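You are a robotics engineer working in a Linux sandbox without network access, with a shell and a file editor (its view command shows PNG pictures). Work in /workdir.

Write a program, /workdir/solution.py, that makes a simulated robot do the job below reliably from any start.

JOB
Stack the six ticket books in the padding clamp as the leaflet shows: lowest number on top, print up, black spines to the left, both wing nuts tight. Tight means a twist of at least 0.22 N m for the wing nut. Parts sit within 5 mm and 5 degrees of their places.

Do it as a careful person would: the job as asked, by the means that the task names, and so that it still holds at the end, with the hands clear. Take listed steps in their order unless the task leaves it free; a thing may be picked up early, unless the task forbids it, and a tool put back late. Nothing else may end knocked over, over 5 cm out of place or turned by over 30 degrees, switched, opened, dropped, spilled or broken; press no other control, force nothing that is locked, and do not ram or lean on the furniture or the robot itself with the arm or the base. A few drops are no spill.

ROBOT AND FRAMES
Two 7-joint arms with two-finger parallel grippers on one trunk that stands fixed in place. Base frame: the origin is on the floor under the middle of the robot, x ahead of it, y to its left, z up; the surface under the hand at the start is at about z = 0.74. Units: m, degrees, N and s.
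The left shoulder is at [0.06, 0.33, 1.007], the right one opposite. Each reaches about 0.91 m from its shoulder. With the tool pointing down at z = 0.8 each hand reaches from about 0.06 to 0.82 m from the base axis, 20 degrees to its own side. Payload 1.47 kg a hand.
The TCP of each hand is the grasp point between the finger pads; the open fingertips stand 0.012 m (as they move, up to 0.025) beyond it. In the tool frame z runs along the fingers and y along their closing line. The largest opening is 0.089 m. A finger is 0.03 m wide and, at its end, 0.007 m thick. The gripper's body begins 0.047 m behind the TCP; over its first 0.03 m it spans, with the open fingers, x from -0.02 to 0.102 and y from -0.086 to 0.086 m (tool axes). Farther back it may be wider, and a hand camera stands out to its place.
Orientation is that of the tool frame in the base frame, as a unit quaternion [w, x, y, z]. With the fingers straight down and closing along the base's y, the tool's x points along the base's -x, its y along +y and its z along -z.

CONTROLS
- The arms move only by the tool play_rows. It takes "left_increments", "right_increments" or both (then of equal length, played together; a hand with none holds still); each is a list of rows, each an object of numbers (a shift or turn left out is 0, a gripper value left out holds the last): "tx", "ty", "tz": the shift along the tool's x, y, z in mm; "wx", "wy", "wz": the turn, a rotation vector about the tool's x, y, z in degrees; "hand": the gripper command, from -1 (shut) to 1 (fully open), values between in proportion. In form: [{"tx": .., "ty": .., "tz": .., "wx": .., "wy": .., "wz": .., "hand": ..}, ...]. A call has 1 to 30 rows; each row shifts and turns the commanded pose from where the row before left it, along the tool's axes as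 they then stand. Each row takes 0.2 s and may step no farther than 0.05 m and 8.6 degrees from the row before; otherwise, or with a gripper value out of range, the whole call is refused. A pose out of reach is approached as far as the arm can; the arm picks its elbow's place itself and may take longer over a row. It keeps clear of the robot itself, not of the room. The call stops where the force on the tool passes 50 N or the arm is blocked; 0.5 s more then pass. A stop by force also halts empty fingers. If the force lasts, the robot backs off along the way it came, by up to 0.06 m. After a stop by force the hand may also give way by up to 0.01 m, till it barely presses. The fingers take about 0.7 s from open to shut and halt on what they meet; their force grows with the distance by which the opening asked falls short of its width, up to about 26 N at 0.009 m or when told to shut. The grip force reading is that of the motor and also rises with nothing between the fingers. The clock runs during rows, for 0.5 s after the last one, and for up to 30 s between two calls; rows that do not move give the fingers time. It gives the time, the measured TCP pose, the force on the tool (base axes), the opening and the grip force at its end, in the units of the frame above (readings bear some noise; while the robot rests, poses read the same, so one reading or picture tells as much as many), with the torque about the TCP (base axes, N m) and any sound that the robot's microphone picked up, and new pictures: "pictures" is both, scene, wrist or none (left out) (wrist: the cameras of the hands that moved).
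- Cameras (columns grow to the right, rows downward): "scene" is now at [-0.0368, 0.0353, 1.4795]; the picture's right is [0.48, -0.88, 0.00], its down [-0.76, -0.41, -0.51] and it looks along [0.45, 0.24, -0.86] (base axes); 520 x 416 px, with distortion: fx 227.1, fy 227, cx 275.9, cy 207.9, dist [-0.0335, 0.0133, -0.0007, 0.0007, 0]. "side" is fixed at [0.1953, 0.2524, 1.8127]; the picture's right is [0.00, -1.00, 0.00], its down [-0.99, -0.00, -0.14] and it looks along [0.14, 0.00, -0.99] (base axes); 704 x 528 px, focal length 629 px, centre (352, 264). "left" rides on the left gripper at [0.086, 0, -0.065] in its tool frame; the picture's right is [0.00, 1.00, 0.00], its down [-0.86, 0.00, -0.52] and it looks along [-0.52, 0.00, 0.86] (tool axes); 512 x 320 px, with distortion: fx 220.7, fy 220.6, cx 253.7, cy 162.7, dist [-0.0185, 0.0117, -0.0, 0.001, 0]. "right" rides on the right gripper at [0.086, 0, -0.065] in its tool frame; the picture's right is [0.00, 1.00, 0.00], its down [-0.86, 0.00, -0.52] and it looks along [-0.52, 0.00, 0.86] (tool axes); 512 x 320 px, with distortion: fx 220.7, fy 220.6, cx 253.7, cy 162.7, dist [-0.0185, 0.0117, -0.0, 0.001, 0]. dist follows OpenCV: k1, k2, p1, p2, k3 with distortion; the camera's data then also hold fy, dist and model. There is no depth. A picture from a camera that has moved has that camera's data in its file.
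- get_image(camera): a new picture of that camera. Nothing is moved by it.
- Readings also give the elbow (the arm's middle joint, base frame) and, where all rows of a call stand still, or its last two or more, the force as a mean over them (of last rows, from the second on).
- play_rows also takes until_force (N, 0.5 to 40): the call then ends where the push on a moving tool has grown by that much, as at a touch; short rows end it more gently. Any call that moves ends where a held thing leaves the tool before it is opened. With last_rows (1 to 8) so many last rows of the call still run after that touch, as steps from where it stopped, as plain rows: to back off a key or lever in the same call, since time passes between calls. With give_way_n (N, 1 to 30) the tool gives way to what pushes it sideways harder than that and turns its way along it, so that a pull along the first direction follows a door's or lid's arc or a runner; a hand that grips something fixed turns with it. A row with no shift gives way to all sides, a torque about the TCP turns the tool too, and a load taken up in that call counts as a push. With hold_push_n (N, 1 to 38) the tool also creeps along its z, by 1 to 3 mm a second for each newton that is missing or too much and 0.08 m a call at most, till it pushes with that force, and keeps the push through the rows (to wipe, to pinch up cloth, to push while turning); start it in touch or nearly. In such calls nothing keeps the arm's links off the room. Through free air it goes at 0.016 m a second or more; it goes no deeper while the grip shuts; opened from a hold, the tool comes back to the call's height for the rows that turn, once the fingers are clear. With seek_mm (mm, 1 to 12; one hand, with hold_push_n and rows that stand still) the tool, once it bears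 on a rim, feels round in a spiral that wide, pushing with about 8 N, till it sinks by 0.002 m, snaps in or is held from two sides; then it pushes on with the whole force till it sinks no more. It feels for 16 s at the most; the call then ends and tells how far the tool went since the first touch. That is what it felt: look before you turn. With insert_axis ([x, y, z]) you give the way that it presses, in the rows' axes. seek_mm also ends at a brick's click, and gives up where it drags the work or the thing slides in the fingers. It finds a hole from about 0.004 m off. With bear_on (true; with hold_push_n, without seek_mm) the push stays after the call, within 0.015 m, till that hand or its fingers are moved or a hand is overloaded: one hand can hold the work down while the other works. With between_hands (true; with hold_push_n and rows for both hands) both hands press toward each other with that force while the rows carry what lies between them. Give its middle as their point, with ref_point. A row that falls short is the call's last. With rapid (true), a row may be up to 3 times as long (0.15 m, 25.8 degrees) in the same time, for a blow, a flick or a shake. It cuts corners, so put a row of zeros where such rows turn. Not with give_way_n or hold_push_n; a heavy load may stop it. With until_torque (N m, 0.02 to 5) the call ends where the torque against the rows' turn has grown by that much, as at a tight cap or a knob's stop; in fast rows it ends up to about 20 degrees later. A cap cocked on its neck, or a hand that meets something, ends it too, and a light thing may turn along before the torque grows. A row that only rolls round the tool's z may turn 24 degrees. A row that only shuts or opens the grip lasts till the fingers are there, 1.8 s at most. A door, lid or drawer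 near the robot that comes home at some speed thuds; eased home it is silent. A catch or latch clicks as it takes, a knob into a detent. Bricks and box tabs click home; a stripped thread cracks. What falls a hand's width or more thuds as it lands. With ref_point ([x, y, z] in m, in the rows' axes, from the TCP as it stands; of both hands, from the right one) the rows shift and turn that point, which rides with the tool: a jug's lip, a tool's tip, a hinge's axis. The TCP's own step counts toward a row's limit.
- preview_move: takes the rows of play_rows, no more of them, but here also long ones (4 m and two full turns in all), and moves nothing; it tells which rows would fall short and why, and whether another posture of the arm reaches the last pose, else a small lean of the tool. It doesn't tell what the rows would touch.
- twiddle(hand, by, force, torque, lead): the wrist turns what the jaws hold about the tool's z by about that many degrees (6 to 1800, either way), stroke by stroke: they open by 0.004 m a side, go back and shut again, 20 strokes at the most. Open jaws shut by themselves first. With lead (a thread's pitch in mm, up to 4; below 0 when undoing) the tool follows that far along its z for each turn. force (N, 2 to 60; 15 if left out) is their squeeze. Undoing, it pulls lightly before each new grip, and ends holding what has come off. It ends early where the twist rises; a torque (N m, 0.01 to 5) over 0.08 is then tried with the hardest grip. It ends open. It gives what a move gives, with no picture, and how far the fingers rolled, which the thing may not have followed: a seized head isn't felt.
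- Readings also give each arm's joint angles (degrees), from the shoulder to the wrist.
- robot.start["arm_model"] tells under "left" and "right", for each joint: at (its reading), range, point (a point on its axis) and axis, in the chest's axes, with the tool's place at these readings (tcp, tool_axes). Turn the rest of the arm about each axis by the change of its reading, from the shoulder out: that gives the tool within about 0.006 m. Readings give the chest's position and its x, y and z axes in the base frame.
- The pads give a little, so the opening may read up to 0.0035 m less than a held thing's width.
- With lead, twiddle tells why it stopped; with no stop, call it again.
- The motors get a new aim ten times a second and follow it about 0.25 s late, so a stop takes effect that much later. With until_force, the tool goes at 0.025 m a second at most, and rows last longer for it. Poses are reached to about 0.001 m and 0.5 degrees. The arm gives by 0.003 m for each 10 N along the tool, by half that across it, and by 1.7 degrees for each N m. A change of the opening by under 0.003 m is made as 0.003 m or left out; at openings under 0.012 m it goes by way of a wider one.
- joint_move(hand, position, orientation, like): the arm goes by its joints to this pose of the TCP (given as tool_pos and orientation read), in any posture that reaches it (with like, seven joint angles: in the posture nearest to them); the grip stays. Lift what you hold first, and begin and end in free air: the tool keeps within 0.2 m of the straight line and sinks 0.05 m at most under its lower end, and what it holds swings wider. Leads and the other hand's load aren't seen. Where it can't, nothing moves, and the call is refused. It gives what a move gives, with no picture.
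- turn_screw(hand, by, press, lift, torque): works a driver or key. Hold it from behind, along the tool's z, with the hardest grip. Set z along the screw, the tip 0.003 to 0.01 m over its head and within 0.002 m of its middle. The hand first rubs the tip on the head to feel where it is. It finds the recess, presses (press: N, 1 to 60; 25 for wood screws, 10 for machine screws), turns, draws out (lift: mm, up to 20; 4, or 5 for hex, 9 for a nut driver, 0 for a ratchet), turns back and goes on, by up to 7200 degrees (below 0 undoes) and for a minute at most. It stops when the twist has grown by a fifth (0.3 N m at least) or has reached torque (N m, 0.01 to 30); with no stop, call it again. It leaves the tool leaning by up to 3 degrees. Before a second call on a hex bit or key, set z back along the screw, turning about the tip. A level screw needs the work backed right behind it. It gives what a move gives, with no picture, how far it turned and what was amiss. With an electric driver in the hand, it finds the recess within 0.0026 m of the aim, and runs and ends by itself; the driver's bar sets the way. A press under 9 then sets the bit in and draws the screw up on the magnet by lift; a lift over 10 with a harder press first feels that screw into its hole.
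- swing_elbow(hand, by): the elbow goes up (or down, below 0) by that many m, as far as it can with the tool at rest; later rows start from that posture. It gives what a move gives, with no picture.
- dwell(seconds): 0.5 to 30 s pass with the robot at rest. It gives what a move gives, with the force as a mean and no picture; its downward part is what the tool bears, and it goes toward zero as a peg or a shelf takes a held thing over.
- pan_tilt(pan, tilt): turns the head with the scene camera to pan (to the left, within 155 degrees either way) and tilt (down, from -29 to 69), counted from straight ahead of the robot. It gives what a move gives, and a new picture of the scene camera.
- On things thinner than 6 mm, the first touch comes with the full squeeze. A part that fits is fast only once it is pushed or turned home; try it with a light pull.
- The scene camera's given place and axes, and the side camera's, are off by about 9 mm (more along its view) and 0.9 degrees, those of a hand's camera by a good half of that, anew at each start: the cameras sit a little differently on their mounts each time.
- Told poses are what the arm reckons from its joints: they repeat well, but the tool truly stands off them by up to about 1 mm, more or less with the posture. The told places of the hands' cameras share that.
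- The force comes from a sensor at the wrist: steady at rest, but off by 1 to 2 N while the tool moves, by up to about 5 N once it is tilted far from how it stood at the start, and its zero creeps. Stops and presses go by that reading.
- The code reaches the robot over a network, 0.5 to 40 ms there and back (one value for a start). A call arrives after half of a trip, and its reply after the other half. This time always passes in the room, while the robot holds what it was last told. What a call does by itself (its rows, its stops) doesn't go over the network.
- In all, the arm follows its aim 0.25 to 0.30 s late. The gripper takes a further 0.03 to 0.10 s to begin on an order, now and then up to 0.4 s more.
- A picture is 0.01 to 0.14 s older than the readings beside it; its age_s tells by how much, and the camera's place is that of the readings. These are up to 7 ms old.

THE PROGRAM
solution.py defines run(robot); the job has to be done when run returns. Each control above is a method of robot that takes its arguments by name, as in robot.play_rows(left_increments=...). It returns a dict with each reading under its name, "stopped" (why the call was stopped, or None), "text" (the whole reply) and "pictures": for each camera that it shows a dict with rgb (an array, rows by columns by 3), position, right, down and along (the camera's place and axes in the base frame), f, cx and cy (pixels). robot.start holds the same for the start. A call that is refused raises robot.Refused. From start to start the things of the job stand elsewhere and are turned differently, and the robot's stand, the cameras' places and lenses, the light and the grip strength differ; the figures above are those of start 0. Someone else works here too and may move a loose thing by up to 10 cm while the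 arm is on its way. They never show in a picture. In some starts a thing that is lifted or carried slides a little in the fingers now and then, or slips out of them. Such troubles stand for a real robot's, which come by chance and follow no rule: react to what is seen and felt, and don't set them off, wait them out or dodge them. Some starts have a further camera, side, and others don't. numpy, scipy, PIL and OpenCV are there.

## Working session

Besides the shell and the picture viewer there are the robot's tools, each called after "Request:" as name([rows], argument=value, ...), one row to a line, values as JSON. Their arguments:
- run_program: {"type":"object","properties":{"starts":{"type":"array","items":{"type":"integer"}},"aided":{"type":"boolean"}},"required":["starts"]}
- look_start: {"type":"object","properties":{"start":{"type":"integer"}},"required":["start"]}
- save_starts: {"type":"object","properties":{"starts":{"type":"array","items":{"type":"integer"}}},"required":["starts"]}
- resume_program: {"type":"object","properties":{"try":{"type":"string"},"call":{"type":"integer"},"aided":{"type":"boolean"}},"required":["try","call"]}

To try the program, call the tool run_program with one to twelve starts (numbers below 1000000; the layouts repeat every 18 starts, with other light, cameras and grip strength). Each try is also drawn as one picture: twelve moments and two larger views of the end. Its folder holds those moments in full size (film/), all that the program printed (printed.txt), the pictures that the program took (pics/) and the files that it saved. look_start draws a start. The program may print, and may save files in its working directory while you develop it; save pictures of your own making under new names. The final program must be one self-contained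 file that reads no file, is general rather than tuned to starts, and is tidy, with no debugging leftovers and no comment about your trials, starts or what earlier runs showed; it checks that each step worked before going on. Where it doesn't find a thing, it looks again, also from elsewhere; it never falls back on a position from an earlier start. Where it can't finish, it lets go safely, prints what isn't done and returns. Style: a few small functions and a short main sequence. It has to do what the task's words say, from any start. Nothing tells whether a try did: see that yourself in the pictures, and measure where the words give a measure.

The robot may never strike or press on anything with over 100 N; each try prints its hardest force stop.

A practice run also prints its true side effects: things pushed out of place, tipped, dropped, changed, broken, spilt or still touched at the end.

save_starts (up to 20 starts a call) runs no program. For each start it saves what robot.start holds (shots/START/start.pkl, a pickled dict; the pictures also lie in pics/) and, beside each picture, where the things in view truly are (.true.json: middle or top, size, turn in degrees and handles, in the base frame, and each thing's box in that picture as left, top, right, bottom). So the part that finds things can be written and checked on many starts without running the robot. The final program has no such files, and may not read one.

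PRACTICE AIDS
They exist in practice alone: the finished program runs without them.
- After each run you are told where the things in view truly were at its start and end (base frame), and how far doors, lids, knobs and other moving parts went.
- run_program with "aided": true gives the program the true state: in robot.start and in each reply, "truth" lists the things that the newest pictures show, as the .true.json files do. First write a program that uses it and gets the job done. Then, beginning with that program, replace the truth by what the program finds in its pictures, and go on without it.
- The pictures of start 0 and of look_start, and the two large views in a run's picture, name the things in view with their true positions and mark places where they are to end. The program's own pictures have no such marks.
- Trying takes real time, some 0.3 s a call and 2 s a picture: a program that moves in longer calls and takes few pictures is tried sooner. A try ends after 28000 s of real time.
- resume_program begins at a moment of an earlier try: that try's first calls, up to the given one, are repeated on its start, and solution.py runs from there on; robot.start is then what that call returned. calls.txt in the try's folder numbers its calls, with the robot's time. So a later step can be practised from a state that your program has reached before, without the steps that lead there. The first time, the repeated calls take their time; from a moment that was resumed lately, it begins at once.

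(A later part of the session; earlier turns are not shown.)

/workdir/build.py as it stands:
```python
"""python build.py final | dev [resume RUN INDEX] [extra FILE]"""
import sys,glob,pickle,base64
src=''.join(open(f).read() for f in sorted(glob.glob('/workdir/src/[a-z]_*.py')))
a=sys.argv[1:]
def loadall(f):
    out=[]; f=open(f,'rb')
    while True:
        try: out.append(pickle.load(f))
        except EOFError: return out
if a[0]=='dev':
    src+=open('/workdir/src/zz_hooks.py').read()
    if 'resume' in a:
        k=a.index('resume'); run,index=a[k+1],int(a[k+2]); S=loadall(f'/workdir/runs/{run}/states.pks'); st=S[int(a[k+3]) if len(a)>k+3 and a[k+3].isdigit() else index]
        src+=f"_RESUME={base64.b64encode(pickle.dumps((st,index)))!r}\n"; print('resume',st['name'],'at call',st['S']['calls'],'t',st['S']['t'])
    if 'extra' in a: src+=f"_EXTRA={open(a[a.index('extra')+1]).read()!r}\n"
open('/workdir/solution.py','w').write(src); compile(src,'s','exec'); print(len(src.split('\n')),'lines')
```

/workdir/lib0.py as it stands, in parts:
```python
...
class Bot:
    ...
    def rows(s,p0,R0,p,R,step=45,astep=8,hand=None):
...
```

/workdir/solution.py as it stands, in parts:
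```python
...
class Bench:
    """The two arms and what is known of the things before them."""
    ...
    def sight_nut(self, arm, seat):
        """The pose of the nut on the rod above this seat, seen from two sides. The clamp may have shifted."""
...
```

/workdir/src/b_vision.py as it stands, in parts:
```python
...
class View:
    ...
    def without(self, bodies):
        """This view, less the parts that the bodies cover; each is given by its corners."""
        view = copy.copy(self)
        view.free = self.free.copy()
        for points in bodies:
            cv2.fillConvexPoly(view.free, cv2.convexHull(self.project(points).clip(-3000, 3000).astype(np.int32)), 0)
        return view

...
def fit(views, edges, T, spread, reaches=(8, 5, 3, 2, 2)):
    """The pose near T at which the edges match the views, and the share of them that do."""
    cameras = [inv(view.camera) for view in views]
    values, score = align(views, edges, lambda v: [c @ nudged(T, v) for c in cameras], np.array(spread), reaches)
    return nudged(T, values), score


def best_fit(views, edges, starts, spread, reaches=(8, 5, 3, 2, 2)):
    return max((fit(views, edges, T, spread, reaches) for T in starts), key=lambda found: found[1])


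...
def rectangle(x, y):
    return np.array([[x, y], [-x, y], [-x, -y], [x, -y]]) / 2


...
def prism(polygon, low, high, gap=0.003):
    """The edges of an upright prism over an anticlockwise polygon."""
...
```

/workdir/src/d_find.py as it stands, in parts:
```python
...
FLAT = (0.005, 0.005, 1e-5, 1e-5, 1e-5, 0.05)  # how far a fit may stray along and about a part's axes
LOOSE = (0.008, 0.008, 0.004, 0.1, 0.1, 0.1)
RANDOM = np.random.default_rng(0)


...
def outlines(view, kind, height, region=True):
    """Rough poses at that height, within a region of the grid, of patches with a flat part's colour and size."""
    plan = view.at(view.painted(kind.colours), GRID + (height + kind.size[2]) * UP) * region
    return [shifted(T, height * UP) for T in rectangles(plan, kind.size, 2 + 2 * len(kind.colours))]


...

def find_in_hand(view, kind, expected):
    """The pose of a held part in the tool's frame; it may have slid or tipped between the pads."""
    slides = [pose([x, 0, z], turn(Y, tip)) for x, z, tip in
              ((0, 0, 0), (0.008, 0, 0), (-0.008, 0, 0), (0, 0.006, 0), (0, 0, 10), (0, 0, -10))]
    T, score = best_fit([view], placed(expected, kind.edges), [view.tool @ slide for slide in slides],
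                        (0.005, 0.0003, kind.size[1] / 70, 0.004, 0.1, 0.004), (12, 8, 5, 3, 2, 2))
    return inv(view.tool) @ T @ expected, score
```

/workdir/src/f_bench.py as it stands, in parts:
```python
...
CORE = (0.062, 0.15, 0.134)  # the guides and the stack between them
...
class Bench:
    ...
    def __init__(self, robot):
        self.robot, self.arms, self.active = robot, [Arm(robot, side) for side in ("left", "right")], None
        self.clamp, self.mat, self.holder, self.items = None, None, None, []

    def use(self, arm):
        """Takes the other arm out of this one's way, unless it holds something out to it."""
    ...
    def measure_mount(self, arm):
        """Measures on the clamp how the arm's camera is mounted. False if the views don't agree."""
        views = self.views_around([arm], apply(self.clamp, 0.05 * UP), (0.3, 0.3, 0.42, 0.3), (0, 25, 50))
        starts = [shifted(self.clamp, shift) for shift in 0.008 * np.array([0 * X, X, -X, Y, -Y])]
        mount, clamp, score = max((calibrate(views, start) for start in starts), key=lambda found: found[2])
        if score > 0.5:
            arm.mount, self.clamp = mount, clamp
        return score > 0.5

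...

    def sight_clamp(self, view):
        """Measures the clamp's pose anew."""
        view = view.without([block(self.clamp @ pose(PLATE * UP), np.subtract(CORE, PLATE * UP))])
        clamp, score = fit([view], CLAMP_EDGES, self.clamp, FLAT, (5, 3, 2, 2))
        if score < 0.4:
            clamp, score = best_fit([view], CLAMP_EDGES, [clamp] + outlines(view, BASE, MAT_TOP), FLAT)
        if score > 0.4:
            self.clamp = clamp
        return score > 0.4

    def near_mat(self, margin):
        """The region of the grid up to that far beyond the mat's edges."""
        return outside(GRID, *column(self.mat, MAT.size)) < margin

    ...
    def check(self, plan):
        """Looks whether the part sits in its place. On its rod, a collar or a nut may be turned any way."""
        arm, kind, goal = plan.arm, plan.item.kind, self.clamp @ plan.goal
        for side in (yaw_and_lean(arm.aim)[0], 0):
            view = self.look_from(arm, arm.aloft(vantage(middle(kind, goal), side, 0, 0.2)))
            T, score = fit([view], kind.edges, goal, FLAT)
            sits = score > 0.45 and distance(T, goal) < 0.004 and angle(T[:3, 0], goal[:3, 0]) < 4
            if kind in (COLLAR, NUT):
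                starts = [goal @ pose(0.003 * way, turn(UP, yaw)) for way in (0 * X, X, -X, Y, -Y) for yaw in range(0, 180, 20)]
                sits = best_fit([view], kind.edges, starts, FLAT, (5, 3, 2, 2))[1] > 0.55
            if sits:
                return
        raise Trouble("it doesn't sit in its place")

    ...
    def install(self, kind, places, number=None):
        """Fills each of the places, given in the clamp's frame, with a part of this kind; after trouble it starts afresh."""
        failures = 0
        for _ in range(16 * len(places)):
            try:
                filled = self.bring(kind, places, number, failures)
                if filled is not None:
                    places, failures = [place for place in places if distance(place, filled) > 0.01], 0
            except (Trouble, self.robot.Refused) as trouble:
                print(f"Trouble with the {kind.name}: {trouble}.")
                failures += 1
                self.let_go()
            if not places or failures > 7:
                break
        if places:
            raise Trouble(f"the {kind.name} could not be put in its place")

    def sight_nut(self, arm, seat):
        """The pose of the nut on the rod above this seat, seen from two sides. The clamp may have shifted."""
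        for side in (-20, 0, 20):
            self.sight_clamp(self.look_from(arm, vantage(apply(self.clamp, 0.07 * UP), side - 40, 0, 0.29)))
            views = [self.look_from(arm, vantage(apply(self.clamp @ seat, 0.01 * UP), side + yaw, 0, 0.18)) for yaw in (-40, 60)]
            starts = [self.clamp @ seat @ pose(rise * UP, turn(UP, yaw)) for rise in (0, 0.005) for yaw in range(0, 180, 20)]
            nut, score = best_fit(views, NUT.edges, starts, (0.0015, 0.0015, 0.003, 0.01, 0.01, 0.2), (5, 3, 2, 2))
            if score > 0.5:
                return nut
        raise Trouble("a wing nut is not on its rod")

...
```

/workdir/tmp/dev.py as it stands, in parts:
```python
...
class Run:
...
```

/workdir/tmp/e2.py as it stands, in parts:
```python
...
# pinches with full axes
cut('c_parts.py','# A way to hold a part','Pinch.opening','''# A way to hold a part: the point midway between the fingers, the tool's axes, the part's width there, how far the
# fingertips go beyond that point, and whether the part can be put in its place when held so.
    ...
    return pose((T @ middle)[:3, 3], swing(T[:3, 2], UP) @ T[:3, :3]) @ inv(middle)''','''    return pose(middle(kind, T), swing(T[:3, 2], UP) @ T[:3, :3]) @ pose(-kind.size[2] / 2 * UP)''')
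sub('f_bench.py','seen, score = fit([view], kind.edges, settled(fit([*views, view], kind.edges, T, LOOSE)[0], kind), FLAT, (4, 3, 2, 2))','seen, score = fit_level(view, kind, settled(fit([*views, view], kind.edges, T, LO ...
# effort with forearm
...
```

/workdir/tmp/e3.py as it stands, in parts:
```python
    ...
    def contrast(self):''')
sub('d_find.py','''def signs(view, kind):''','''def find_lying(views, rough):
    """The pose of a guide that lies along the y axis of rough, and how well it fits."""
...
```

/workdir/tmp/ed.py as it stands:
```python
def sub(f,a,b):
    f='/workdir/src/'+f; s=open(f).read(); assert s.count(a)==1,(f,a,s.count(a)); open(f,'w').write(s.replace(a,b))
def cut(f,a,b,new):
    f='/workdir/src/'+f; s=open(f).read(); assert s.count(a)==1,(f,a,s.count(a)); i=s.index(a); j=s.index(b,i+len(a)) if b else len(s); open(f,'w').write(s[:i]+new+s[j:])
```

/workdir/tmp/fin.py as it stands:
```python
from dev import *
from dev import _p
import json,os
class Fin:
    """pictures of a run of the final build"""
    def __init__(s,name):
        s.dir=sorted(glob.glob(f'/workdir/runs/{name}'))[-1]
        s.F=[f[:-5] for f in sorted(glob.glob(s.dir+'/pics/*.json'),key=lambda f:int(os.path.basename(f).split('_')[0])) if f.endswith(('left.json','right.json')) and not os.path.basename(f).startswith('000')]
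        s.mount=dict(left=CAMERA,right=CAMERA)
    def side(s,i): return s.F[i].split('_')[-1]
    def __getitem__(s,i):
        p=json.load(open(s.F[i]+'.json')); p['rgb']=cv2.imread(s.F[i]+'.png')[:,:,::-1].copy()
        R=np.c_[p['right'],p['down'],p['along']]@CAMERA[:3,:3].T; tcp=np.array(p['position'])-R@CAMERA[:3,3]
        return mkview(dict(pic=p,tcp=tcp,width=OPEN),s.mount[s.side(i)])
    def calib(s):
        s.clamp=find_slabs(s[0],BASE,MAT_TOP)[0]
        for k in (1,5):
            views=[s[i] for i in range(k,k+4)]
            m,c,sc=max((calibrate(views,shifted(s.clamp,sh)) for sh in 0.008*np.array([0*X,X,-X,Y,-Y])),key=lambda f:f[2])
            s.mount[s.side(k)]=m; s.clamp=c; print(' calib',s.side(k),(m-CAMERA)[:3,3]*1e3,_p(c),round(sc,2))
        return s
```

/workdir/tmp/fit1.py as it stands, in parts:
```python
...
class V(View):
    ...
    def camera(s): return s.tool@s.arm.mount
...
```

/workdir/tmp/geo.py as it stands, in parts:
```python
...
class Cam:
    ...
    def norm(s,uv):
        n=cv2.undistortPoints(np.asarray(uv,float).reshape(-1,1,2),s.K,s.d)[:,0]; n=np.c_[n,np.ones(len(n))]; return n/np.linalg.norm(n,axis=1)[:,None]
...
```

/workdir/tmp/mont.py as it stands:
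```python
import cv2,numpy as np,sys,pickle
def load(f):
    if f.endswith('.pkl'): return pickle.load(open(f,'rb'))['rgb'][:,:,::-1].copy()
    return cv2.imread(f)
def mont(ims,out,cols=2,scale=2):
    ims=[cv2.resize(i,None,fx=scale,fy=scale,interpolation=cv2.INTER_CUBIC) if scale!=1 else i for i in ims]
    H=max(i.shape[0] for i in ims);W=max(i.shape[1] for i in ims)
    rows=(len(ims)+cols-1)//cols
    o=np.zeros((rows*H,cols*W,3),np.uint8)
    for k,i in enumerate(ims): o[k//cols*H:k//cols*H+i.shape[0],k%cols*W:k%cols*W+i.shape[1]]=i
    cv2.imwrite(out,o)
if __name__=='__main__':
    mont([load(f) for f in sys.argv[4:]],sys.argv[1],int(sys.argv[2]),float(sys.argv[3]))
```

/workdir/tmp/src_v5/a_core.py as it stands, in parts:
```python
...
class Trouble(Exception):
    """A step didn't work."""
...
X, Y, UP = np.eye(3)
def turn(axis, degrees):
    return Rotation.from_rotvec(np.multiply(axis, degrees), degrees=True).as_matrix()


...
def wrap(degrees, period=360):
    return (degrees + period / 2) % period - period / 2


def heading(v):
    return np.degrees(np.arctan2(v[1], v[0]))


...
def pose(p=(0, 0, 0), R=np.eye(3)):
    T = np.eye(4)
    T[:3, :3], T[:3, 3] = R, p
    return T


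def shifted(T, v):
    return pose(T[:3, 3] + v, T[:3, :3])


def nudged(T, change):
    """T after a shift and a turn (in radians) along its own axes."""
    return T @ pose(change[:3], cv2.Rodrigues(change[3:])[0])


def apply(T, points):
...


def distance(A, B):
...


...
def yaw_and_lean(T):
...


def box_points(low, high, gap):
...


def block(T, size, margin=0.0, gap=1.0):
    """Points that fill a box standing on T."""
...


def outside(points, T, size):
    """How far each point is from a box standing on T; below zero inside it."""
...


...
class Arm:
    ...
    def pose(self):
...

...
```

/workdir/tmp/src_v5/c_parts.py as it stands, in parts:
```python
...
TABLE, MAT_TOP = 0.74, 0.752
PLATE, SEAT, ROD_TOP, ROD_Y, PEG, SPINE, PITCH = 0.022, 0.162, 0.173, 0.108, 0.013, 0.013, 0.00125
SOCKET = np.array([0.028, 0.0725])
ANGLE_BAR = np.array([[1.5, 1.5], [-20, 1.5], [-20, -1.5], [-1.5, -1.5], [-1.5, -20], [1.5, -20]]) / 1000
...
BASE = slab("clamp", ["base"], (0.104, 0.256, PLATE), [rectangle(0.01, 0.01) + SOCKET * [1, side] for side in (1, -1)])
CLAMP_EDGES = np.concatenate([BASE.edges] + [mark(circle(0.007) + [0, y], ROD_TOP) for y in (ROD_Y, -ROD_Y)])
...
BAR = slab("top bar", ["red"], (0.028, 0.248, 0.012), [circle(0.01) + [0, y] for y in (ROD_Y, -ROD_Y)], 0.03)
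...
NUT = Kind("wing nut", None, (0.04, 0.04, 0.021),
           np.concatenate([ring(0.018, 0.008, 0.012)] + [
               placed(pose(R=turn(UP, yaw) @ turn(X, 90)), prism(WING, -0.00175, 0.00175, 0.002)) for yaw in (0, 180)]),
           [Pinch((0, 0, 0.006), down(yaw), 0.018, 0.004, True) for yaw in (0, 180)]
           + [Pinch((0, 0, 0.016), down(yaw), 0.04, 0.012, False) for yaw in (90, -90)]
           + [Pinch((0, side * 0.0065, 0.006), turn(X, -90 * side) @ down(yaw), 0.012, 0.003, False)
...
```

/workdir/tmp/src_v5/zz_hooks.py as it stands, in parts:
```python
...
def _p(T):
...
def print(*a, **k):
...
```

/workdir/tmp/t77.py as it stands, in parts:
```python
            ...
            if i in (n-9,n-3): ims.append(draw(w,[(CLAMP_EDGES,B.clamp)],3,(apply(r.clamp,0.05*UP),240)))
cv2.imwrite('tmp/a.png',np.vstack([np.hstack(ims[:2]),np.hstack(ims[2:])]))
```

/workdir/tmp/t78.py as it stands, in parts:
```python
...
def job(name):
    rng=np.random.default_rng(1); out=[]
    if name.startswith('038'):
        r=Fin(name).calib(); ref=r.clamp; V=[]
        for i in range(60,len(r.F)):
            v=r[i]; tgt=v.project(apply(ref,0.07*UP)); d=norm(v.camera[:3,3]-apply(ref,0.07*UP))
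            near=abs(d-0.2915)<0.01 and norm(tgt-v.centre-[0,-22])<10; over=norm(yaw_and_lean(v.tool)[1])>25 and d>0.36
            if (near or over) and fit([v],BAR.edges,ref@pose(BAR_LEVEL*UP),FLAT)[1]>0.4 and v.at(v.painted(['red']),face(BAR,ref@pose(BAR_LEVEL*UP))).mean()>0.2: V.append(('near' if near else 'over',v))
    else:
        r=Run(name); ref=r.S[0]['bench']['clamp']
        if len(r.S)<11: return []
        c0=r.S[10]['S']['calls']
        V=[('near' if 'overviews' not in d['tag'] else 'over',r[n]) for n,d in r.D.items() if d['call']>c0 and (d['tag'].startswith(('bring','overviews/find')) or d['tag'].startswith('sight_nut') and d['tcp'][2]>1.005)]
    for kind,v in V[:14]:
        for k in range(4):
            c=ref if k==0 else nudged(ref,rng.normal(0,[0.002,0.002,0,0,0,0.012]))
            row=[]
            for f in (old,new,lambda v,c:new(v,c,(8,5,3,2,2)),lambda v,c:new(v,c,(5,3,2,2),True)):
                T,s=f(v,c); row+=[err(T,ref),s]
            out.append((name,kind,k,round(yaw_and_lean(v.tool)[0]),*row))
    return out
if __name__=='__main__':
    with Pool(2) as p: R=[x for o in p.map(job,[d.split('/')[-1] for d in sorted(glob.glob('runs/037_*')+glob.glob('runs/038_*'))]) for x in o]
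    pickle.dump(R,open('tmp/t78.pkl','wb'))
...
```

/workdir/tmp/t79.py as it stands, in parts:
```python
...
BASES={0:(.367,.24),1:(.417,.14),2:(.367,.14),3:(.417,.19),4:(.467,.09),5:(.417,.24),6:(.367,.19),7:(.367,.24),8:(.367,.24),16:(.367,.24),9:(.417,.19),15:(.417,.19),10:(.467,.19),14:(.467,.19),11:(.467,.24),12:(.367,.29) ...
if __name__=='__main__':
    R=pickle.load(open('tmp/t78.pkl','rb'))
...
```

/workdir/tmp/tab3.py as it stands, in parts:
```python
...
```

```bash
cd /workdir/tmp && cat > e1.py <<'EOF'
from ed import *
sub('c_parts.py','PLATE, SEAT, ROD_TOP, ROD_Y, PEG, SPINE, PITCH = 0.022, 0.162, 0.173, 0.108, 0.013, 0.013, 0.00125\n',
 'PLATE, STACK_TOP, SEAT, ROD_TOP = 0.022, 0.142, 0.162, 0.173  # heights in the clamp\'s frame\nROD_Y, PEG, SPINE, PITCH = 0.108, 0.013, 0.013, 0.00125\n')
sub('d_find.py','RANDOM = np.random.default_rng(0)\n','AROUND = np.array([0 * X, X, -X, Y, -Y])\nRANDOM = np.random.default_rng(0)\n')
sub('d_find.py','def find_in_hand(','''def find_clamp(view, starts, barred):
    """The clamp's pose near one of the starts and how well it fits: by what shows of its base and, if it is on, of the bar."""
    def shown(T):
        rays = np.linspace(edges[:, 0], apply(inv(T), view.camera[:3, 3]), 60)[2:]
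        return edges[np.min([outside(rays, *box).min(0) for box in boxes], axis=0) > 0]

    edges, boxes = CLAMP_EDGES, [(pose(PLATE * UP), (0.062, 0.15, STACK_TOP - PLATE))]
    if barred:
        edges = np.r_[edges, prism(rectangle(*BAR.size[:2]), STACK_TOP, STACK_TOP + BAR.size[2])]
        boxes.append((pose(STACK_TOP * UP), np.add(BAR.size, [0.004, 0.004, 0])))
    return max((fit([view], shown(T), T, FLAT, (6, 4, 3, 2, 2)) for T in starts), key=lambda found: found[1])


def find_in_hand(''')
EOF
python e1.py; cd ..; cat > tmp/t81.py <<'EOF'
from dev import *
from dev import _p
from multiprocessing import Pool
import re
def old(v,c):
    w=v.without([block(c @ pose(PLATE * UP), np.subtract(CORE, PLATE * UP))]); return fit([w],CLAMP_EDGES,c,FLAT,(5,3,2,2))
def err(c,ref): return max(norm(apply(c,[0,y,0])-apply(ref,[0,y,0])) for y in (ROD_Y,-ROD_Y))*1e3
def job(name):
    rng=np.random.default_rng(1); out=[]; r=Run(name)
    if len(r.S)<11: return []
    c0=r.S[10]['S']['calls']; ref=r.S[0]['bench']['clamp']; rows=[]
    for n,d in r.D.items():
        if d['tag'].startswith(('bring','overviews/find')) or d['tag'].startswith('sight_nut') and d['tcp'][2]>1.005:
            v=r[n]; barred=d['call']>c0; ref=find_clamp(v,[ref],barred)[0]; rows.append((v,barred,'over' if 'overviews' in d['tag'] else 'near',ref,n))
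    for i,(v,barred,kind,_,n) in enumerate(rows):
        W=[q[3] for q in rows[max(0,i-2):i+3]]; ref=pose(np.median([w[:3,3] for w in W],0),turn(UP,np.median([heading(w[:3,0]) for w in W])))
        for k in range(3):
            c=nudged(ref,rng.normal(0,[0.001,0.001,0,0,0,0.005])*[0.3,1,2.5][k]); row=[]
            for T,s in (old(v,c),find_clamp(v,[c],barred),find_clamp(v,[c@pose(0.003*w) for w in AROUND],barred)): row+=[err(T,ref),s]
            out.append((name,kind,barred,k,n,*row))
    return out
if __name__=='__main__':
    with Pool(2) as p: R=[x for o in p.map(job,[d.split('/')[-1] for d in sorted(glob.glob('runs/037_*'))]) for x in o]
    for barred in (False,True):
     for kind in ('near','over'):
      for pert in (0,1,2):
        A=np.array([r[5:] for r in R if r[1]==kind and r[2]==barred and r[3]==pert]); print('barred' if barred else 'open',kind,pert,len(A))
        for j,n in enumerate(('old','new','new multi')):
            print('   ',n.ljust(10),np.percentile(A[:,2*j],[50,90,99,100]),'>2.5mm',(A[:,2*j]>2.5).sum(),'score',np.percentile(A[:,2*j+1],[0,5,50]))
EOF
python tmp/t81.py
```

```text
open near 0 142
    old        [0.45 0.81 2.01 3.4 ] >2.5mm 1 score [0.55 0.59 0.7 ]
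    new        [0.44 0.81 2.01 3.39] >2.5mm 1 score [0.53 0.59 0.7 ]
    new multi  [0.45 0.82 2.01 3.39] >2.5mm 1 score [0.57 0.61 0.71]
open near 1 142
    old        [0.44 0.82 2.   2.97] >2.5mm 1 score [0.39 0.58 0.69]
    new        [0.45 0.82 2.01 2.53] >2.5mm 1 score [0.38 0.58 0.7 ]
    new multi  [0.45 0.83 2.   3.39] >2.5mm 1 score [0.57 0.6  0.71]
open near 2 142
    old        [ 0.49  3.35  8.23 11.75] >2.5mm 16 score [0.18 0.52 0.69]
    new        [ 0.48  0.99 10.51 11.19] >2.5mm 9 score [0.26 0.51 0.7 ]
    new multi  [0.46 0.83 2.   3.38] >2.5mm 1 score [0.51 0.58 0.71]
open over 0 144
    old        [0.29 0.63 1.09 1.93] >2.5mm 0 score [0.57 0.65 0.75]
    new        [0.3  0.62 1.09 2.09] >2.5mm 0 score [0.57 0.65 0.75]
    new multi  [0.29 0.63 1.07 2.08] >2.5mm 0 score [0.57 0.66 0.76]
open over 1 144
    old        [0.3  0.62 1.09 1.94] >2.5mm 0 score [0.57 0.65 0.75]
    new        [0.3  0.62 1.07 2.09] >2.5mm 0 score [0.57 0.65 0.75]
    new multi  [0.28 0.63 1.05 2.08] >2.5mm 0 score [0.57 0.65 0.75]
open over 2 144
    old        [0.29 0.61 1.44 2.07] >2.5mm 0 score [0.5  0.63 0.75]
    new        [0.28 0.61 1.08 2.08] >2.5mm 0 score [0.57 0.65 0.75]
    new multi  [0.28 0.62 1.07 2.08] >2.5mm 0 score [0.57 0.66 0.76]
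barred near 0 471
    old        [0.95 1.8  2.82 8.97] >2.5mm 7 score [0.46 0.52 0.67]
    new        [0.51 1.46 2.01 2.72] >2.5mm 1 score [0.52 0.6  0.7 ]
    new multi  [0.5  1.48 2.28 4.04] >2.5mm 4 score [0.54 0.6  0.71]
barred near 1 471
    old        [1.03 2.14 6.99 7.97] >2.5mm 39 score [0.44 0.5  0.67]
    new        [0.51 1.48 2.25 4.14] >2.5mm 3 score [0.5 0.6 0.7]
    new multi  [0.5  1.47 2.22 3.57] >2.5mm 3 score [0.54 0.6  0.71]
barred near 2 471
    old        [ 1.4   5.73  8.   17.5 ] >2.5mm 148 score [0.29 0.43 0.61]
    new        [0.64 3.71 7.34 8.86] >2.5mm 64 score [0.31 0.46 0.69]
    new multi  [0.52 1.52 3.7  6.72] >2.5mm 11 score [0.42 0.6  0.71]
barred over 0 90
    old        [0.81 1.51 2.08 2.19] >2.5mm 0 score [0.48 0.53 0.63]
    new        [0.33 0.73 1.58 1.71] >2.5mm 0 score [0.56 0.63 0.72]
    new multi  [0.33 0.78 1.57 1.73] >2.5mm 0 score [0.57 0.63 0.73]
barred over 1 90
    old        [0.8  1.54 2.13 2.26] >2.5mm 0 score [0.47 0.53 0.63]
    new        [0.34 0.74 1.57 1.72] >2.5mm 0 score [0.57 0.63 0.72]
    new multi  [0.33 0.8  1.57 1.72] >2.5mm 0 score [0.58 0.63 0.73]
barred over 2 90
    old        [0.89 1.63 3.31 5.82] >2.5mm 2 score [0.47 0.51 0.62]
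    new        [0.33 0.84 2.25 2.8 ] >2.5mm 1 score [0.52 0.62 0.72]
    new multi  [0.38 0.84 1.57 1.75] >2.5mm 0 score [0.57 0.63 0.73]
```

```bash
cd /workdir && grep -n "def find_clamp\|AROUND" src/*.py && cd tmp && cat > e1.py <<'EOF'
from ed import *
cut('f_bench.py','    def sight_clamp(self, view):','    def near_mat','''    def sight_clamp(self, view):
        """Measures the clamp's pose anew."""
        clamp, score = find_clamp(view, [shifted(self.clamp, 0.003 * way) for way in AROUND], self.barred)
        if score < 0.5:
            starts = [shifted(T, 0.008 * way) for T in [clamp] + outlines(view, BASE, MAT_TOP) for way in AROUND]
            clamp, score = find_clamp(view, starts, self.barred)
        if score > 0.4:
            self.clamp = clamp
        return score > 0.4

''')
sub('f_bench.py','starts = [shifted(self.clamp, shift) for shift in 0.008 * np.array([0 * X, X, -X, Y, -Y])]','starts = [shifted(self.clamp, 0.008 * way) for way in AROUND]')
sub('f_bench.py','for way in (0 * X, X, -X, Y, -Y) for yaw','for way in AROUND for yaw')
sub('f_bench.py','''        self.clamp, self.mat, self.holder, self.items = None, None, None, []
''','''        self.clamp, self.mat, self.holder, self.items = None, None, None, []
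        self.barred = False  # whether the top bar is on the rods
''')
sub('f_bench.py','''            raise Trouble(f"the {kind.name} could not be put in its place")
''','''            raise Trouble(f"the {kind.name} could not be put in its place")
        self.barred |= kind is BAR
''')
EOF
python e1.py; cd ..; cat > tmp/t82.py <<'EOF'
from dev import *
from dev import _p
from multiprocessing import Pool
def search(views,c,seat,ways,spread):
    starts=[c@seat@pose(rise*UP+way,turn(UP,yaw)) for way in ways for rise in (0,0.005) for yaw in range(0,180,20)]
    return best_fit(views,NUT.edges,starts,(spread,spread,0.003,0.01,0.01,0.2),(5,3,2,2))
def job(name):
    rng=np.random.default_rng(1); out=[]; r=Run(name)
    if len(r.S)<13: return []
    c=r.S[12]['bench']['clamp']; N=[n for n,d in r.D.items() if d['tag'].startswith('sight_nut')]
    for k in range(0,min(len(N)-2,18),3):
        c=find_clamp(r[N[k]],[shifted(c,0.003*w) for w in AROUND],True)[0]; views=[r[N[k+1]],r[N[k+2]]]
        aim=(views[0].camera@np.r_[0,-0.018,0.18,1])[:3]; seat=pose([0,ROD_Y*np.sign(apply(inv(c),aim)[1]),SEAT])
        ref,s0=search(views,c,seat,[0*X],0.0015)
        for size in (0,0.003,0.006):
            a=rng.uniform(0,360); c2=shifted(c,turn(UP,a)@X*size); row=[]
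            for ways,spread in (([0*X],0.0015),([0*X],0.004),(0.004*AROUND,0.003)):
                t=time.time(); T,s=search(views,c2,seat,ways,spread); row+=[distance(T,ref)*1e3,s,abs(wrap(heading(T[:3,0])-heading(ref[:3,0]),180)),time.time()-t]
            out.append((name,size,s0,*row))
    return out
if __name__=='__main__':
    with Pool(2) as p: R=[x for o in p.map(job,[d.split('/')[-1] for d in sorted(glob.glob('runs/037_*'))]) for x in o]
    for size in (0,0.003,0.006):
        A=np.array([r[3:] for r in R if r[1]==size]); print(size,len(A))
        for j,n in enumerate(('old','wide','multi')):
            e,s,y,t=A[:,4*j:4*j+4].T; print('   ',n.ljust(6),'err',np.percentile(e,[50,90,100]),'score',np.percentile(s,[0,5,50]),'rejected',(s<=0.5).sum(),'wrong accepted',((s>0.5)&((e>1.5)|(y>8))).sum(),f't {t.mean():.1f}')
EOF
python tmp/t82.py
```

```text
src/d_find.py:7:AROUND = np.array([0 * X, X, -X, Y, -Y])
src/d_find.py:171:def find_clamp(view, starts, barred):
0 66
    old    err [0. 0. 0.] score [0.58 0.62 0.69] rejected 0 wrong accepted 0 t 0.1
    wide   err [0.04 0.12 0.62] score [0.59 0.63 0.7 ] rejected 0 wrong accepted 0 t 0.1
    multi  err [0.05 0.21 1.74] score [0.59 0.63 0.7 ] rejected 0 wrong accepted 2 t 0.5
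0.003 66
    old    err [3.16 7.12 8.72] score [0.36 0.43 0.53] rejected 19 wrong accepted 25 t 0.1
    wide   err [2.78 7.05 7.53] score [0.36 0.43 0.53] rejected 19 wrong accepted 25 t 0.1
    multi  err [0.14 1.76 7.73] score [0.51 0.56 0.68] rejected 0 wrong accepted 9 t 0.5
0.006 66
    old    err [5.81 7.56 8.86] score [0.31 0.35 0.39] rejected 65 wrong accepted 1 t 0.1
    wide   err [5.68 7.49 8.81] score [0.31 0.35 0.39] rejected 65 wrong accepted 1 t 0.1
    multi  err [2.61 7.03 7.97] score [0.38 0.43 0.57] rejected 18 wrong accepted 24 t 0.5
```

```bash
cd /workdir && sed -i 's/for ways,spread in ((\[0\*X\],0.0015),(\[0\*X\],0.004),(0.004\*AROUND,0.003)):/for ways,spread in ((0.003*AROUND,0.0015),(box_points([-.004,-.004,0],[.004,.004,0],.003)[::2],0.002),(box_points([-.005,-.005,0],[.005,.005,0],.003)[::2],0.002)):/; s/(.old.,.wide.,.multi.)/("5x3mm","4x4","5x5")/' tmp/t82.py && timeout 570 python tmp/t82.py
```

```text
0 66
    5x3mm  err [0.   0.16 2.26] score [0.58 0.64 0.69] rejected 0 wrong accepted 2 t 0.4
    4x4    err [0.14 0.43 2.4 ] score [0.59 0.64 0.7 ] rejected 0 wrong accepted 2 t 1.4
    5x5    err [0.06 0.23 2.33] score [0.59 0.65 0.69] rejected 0 wrong accepted 3 t 2.2
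0.003 66
    5x3mm  err [0.1 0.8 2.7] score [0.51 0.59 0.69] rejected 0 wrong accepted 4 t 0.4
    4x4    err [0.12 0.41 2.5 ] score [0.59 0.64 0.69] rejected 0 wrong accepted 2 t 1.4
    5x5    err [0.1  0.42 2.34] score [0.59 0.65 0.7 ] rejected 0 wrong accepted 2 t 2.2
0.006 66
    5x3mm  err [ 4.32  7.15 10.46] score [0.38 0.4  0.51] rejected 30 wrong accepted 20 t 0.4
    4x4    err [0.14 2.01 4.87] score [0.41 0.59 0.69] rejected 1 wrong accepted 9 t 1.4
    5x5    err [0.1  0.4  2.25] score [0.51 0.63 0.69] rejected 0 wrong accepted 1 t 2.2
```

```bash
cd /workdir/tmp && cat > e1.py <<'EOF'
from ed import *
sub('f_bench.py','''            starts = [self.clamp @ seat @ pose(rise * UP, turn(UP, yaw)) for rise in (0, 0.005) for yaw in range(0, 180, 20)]
            nut, score = best_fit(views, NUT.edges, starts, (0.0015, 0.0015, 0.003, 0.01, 0.01, 0.2), (5, 3, 2, 2))
''','''            shifts = box_points([-0.005, -0.005, 0], [0.005, 0.005, 0.005], 0.003)
            starts = [self.clamp @ seat @ pose(shift, turn(UP, yaw)) for shift in shifts for yaw in range(0, 180, 20)]
            nut, score = best_fit(views, NUT.edges, starts, (0.002, 0.002, 0.003, 0.01, 0.01, 0.2), (5, 3, 2, 2))
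''')
EOF
python e1.py; cd ..; cat > tmp/t83.py <<'EOF'
from fin import *
from fin import _p
r=Fin(sys.argv[1]); a,b=int(sys.argv[2]),int(sys.argv[3]); ims=[]
for i in range(a,min(b,len(r.F))):
    im=cv2.resize(cv2.imread(r.F[i]+'.png'),(320,200)); cv2.putText(im,f'{i} {os.path.basename(r.F[i])}',(3,14),0,0.5,(0,255,255),1); ims.append(im)
ims+=[ims[0]*0]*(-len(ims)%5)
cv2.imwrite('tmp/a.png',np.vstack([np.hstack(ims[k:k+5]) for k in range(0,len(ims),5)])); print(len(r.F))
EOF
python tmp/t83.py 038_start89 80 110
```

```text
162
```

View /workdir/tmp/a.png

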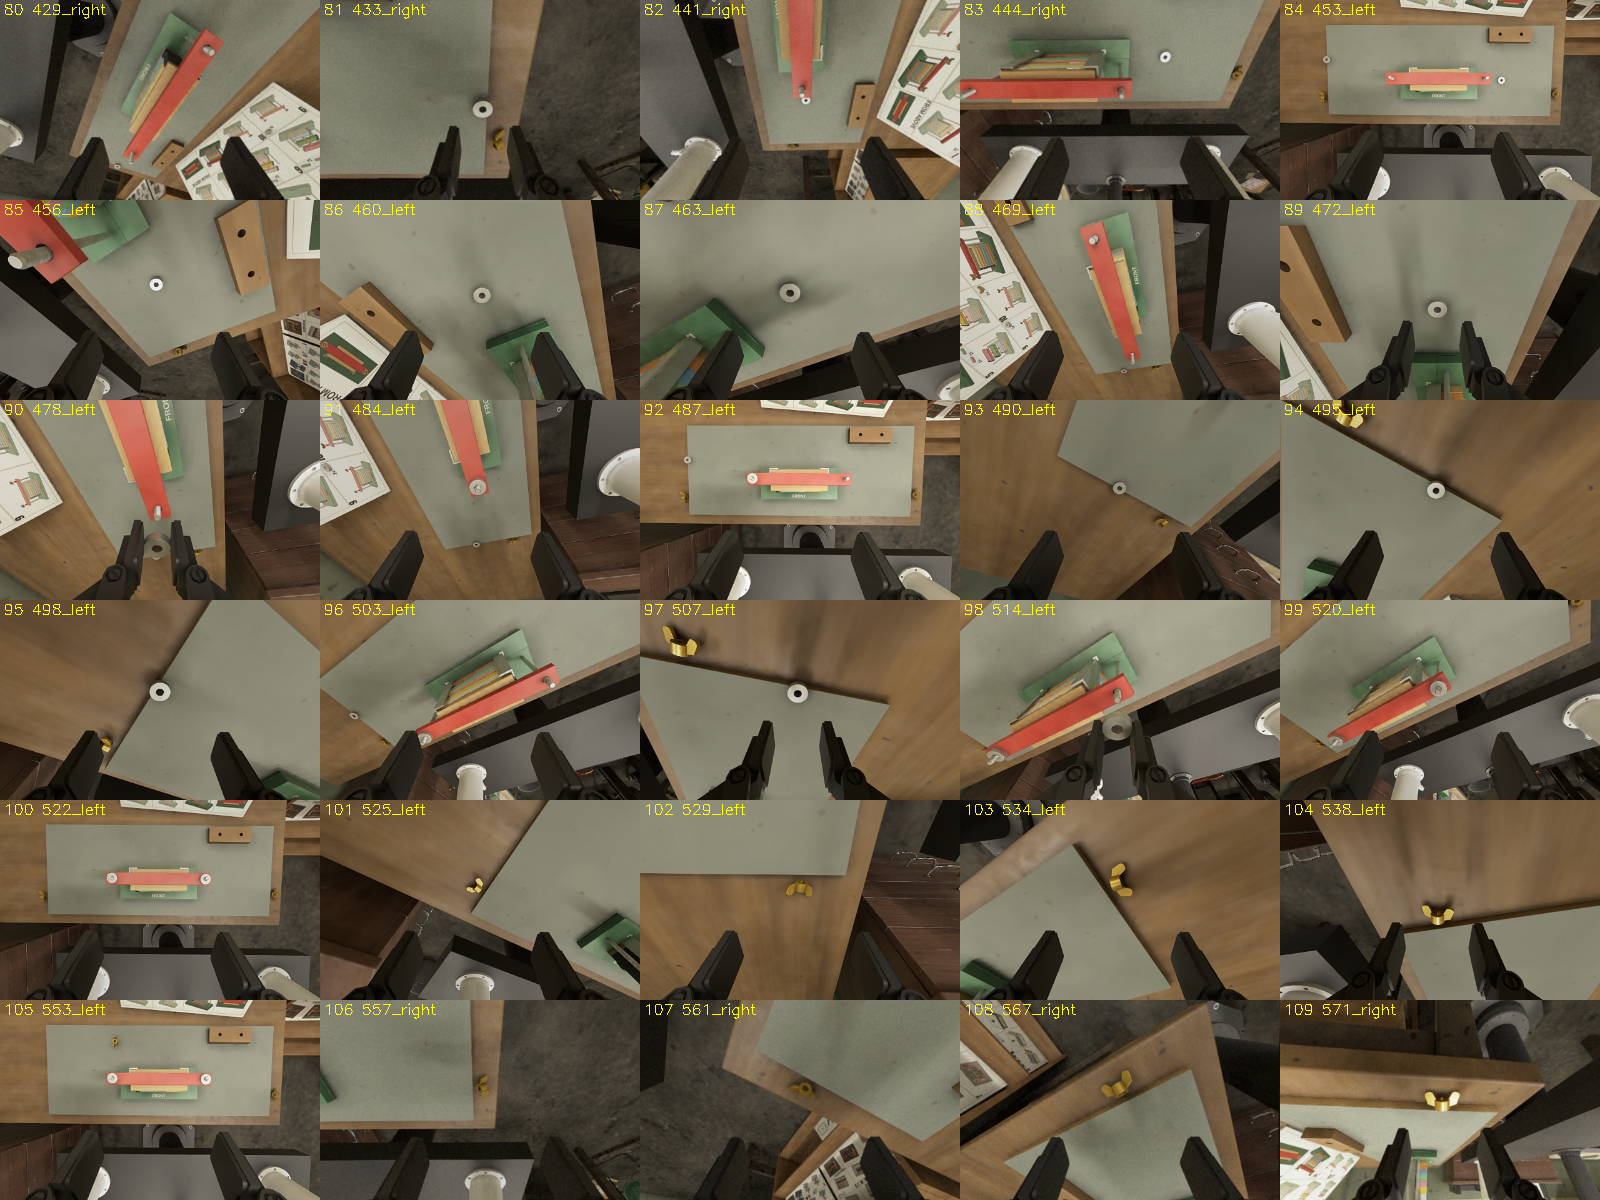

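```bash
cd /workdir && python build.py final && cp solution.py tmp/final_v6.py && cat > tmp/t84.py <<'EOF'
from fin import *
from fin import _p
for name in ('038_start87','038_start88'):
    r=Fin(name).calib(); B=Bench.__new__(Bench); B.clamp=r.clamp@pose([0.003,0,0],turn(UP,-2)); B.barred=True; n=len(r.F)
    q=iter(range(n-9,n)); B.look_from=lambda arm,T: r[next(q)]
    t=time.time(); print(_p(B.sight_nut(None,pose([0,ROD_Y,SEAT]))),_p(B.clamp),round(time.time()-t,1))
    B.clamp=r.clamp@pose([0.05,0.06,0],turn(UP,15)); print(' far prior',B.sight_clamp(r[n-18]),_p(B.clamp),B.sight_clamp(r[n-9]),_p(B.clamp))
EOF
python tmp/t84.py
```

```text
1244 lines
 calib left [-1.37  2.33  2.57] (417.0 189.9 752.0 y-0.0 t0.0) 0.75
 calib right [ 2.28 -3.75 -8.65] (416.9 190.1 752.0 y0.1 t0.0) 0.86
(416.7 297.5 919.1 y-0.1 t0.1) (417.3 190.0 752.0 y-0.2 t0.0) 3.8
 far prior True (416.5 189.9 752.0 y0.1 t0.0) True (417.2 189.9 752.0 y-0.1 t0.0)
 calib left [-0.31  2.62 -1.12] (367.7 240.2 752.0 y0.0 t0.0) 0.75
 calib right [-5.67 -4.31  4.44] (367.4 238.9 752.0 y0.1 t0.0) 0.8
(367.3 348.3 920.0 y118.7 t0.0) (367.6 240.6 752.0 y-0.3 t0.0) 4.0
 far prior False (417.2 299.0 752.0 y15.1 t0.0) False (417.2 299.0 752.0 y15.1 t0.0)
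```

```bash
cd /workdir && cat > tmp/t85.py <<'EOF'
from dev import *
from dev import _p
from multiprocessing import Pool
def job(name):
    r=Run(name); rng=np.random.default_rng(0); out=[]
    if len(r.S)<11: return ''
    c0=r.S[10]['S']['calls']; ref=r.S[0]['bench']['clamp']
    for n,d in r.D.items():
        if d['tag'].startswith('overviews/find'):
            B=Bench.__new__(Bench); B.barred=d['call']>c0; B.clamp=ref@pose(turn(UP,rng.uniform(0,360))@X*rng.uniform(0.015,0.1),turn(UP,rng.normal(0,8)))
            ok=B.sight_clamp(r[n]); out.append('.' if ok and distance(B.clamp,ref)<0.005 else 'X' if ok else 'n')
            if B.barred: out[-1]=out[-1].replace('.',',')
    return name+' '+''.join(out)
with Pool(2) as p:
    for o in p.imap(job,[d.split('/')[-1] for d in sorted(glob.glob('runs/037_*'))]): print(o)
EOF
python tmp/t85.py
```

```text
037_start68 .....X.....,,,,
037_start69 ..............,,,,,,,,nnn,XnnnnnnnX
037_start73 ...........,,,,
037_start74 ...........,,,,,
037_start75 ...........,,,,,,,,,,,,,,
037_start76 ............,,,,,,,,
037_start77 ............,,,,
037_start78 ............,,,,
037_start79 ............,,,,,
037_start80 ...........,,,,
037_start81 ............,,,,,
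037_start82 ...............,,,,,nn,,n,X
```

```bash
cd /workdir && cat > tmp/t86.py <<'EOF'
from dev import *
from dev import _p
from multiprocessing import Pool
def job(name):
    r=Run(name); out=[]
    if len(r.S)<11: return ''
    c0=r.S[10]['S']['calls']
    for n,d in r.D.items():
        if d['tag'].startswith('overviews/find'):
            ref=[s for s in r.S if s['S']['calls']<=d['call']][-1]['bench']['clamp']; v=r[n]
            if abs(yaw_and_lean(v.tool)[0])<3 and abs(v.tool[1,3]-ref[1,3])<0.1 and norm(yaw_and_lean(v.tool)[1])>25: continue
            B=Bench.__new__(Bench); B.barred=d['call']>c0; B.clamp=ref
            s=find_clamp(v,[shifted(ref,0.003*w) for w in AROUND],B.barred)[1]; ok=B.sight_clamp(v); out.append(f'{s:.2f}:{distance(B.clamp,ref)*1e3:.0f}')
    return name+' '+' '.join(out) if out else ''
with Pool(2) as p:
    for o in p.imap(job,[d.split('/')[-1] for d in sorted(glob.glob('runs/03[2357]_*'))]):
        if o: print(o)
EOF
python tmp/t86.py
```

```text
032_start46 0.92:1 0.88:2 0.85:2 0.78:2 0.79:3 0.80:2 0.83:1 0.80:1 0.79:1 0.78:2 0.82:2 0.77:1 0.78:1 0.78:1 0.84:1 0.73:1 0.78:1 0.82:0 0.81:1 0.77:1 0.78:1 0.79:0 0.80:1 0.81:1 0.81:0 0.79:1 0.77:1 0.82:1 0.79:1
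032_start52 0.91:0 0.90:0
033_start59 0.91:0 0.91:0 0.91:1
033_start64 0.80:1
033_start65 0.82:1 0.78:1 0.82:4 0.82:4 0.76:2 0.85:4 0.78:3 0.77:3 0.77:3 0.78:1 0.81:4 0.80:3 0.77:3 0.76:3 0.78:2 0.84:4 0.81:3 0.77:3 0.75:3 0.80:2 0.83:4 0.79:3 0.77:3 0.76:3 0.84:4 0.80:3 0.78:3 0.74:3 0.78:2 0.81:4 0.82:3 0.77:3 0.76:3 0.76:2 0.80:3 0.76:3 0.75:3 0.78:2 0.81:4 0.78:3 0.77:3 0.76:3 0.82:2 0.84:4
035_start69 0.80:1
037_start69 0.75:1 0.78:1 0.74:1 0.74:1 0.74:2 0.80:1 0.77:1 0.73:1 0.81:2 0.81:1 0.77:1 0.70:1 0.78:1 0.77:1 0.74:1 0.82:1 0.74:1 0.72:1
037_start82 0.79:1
```

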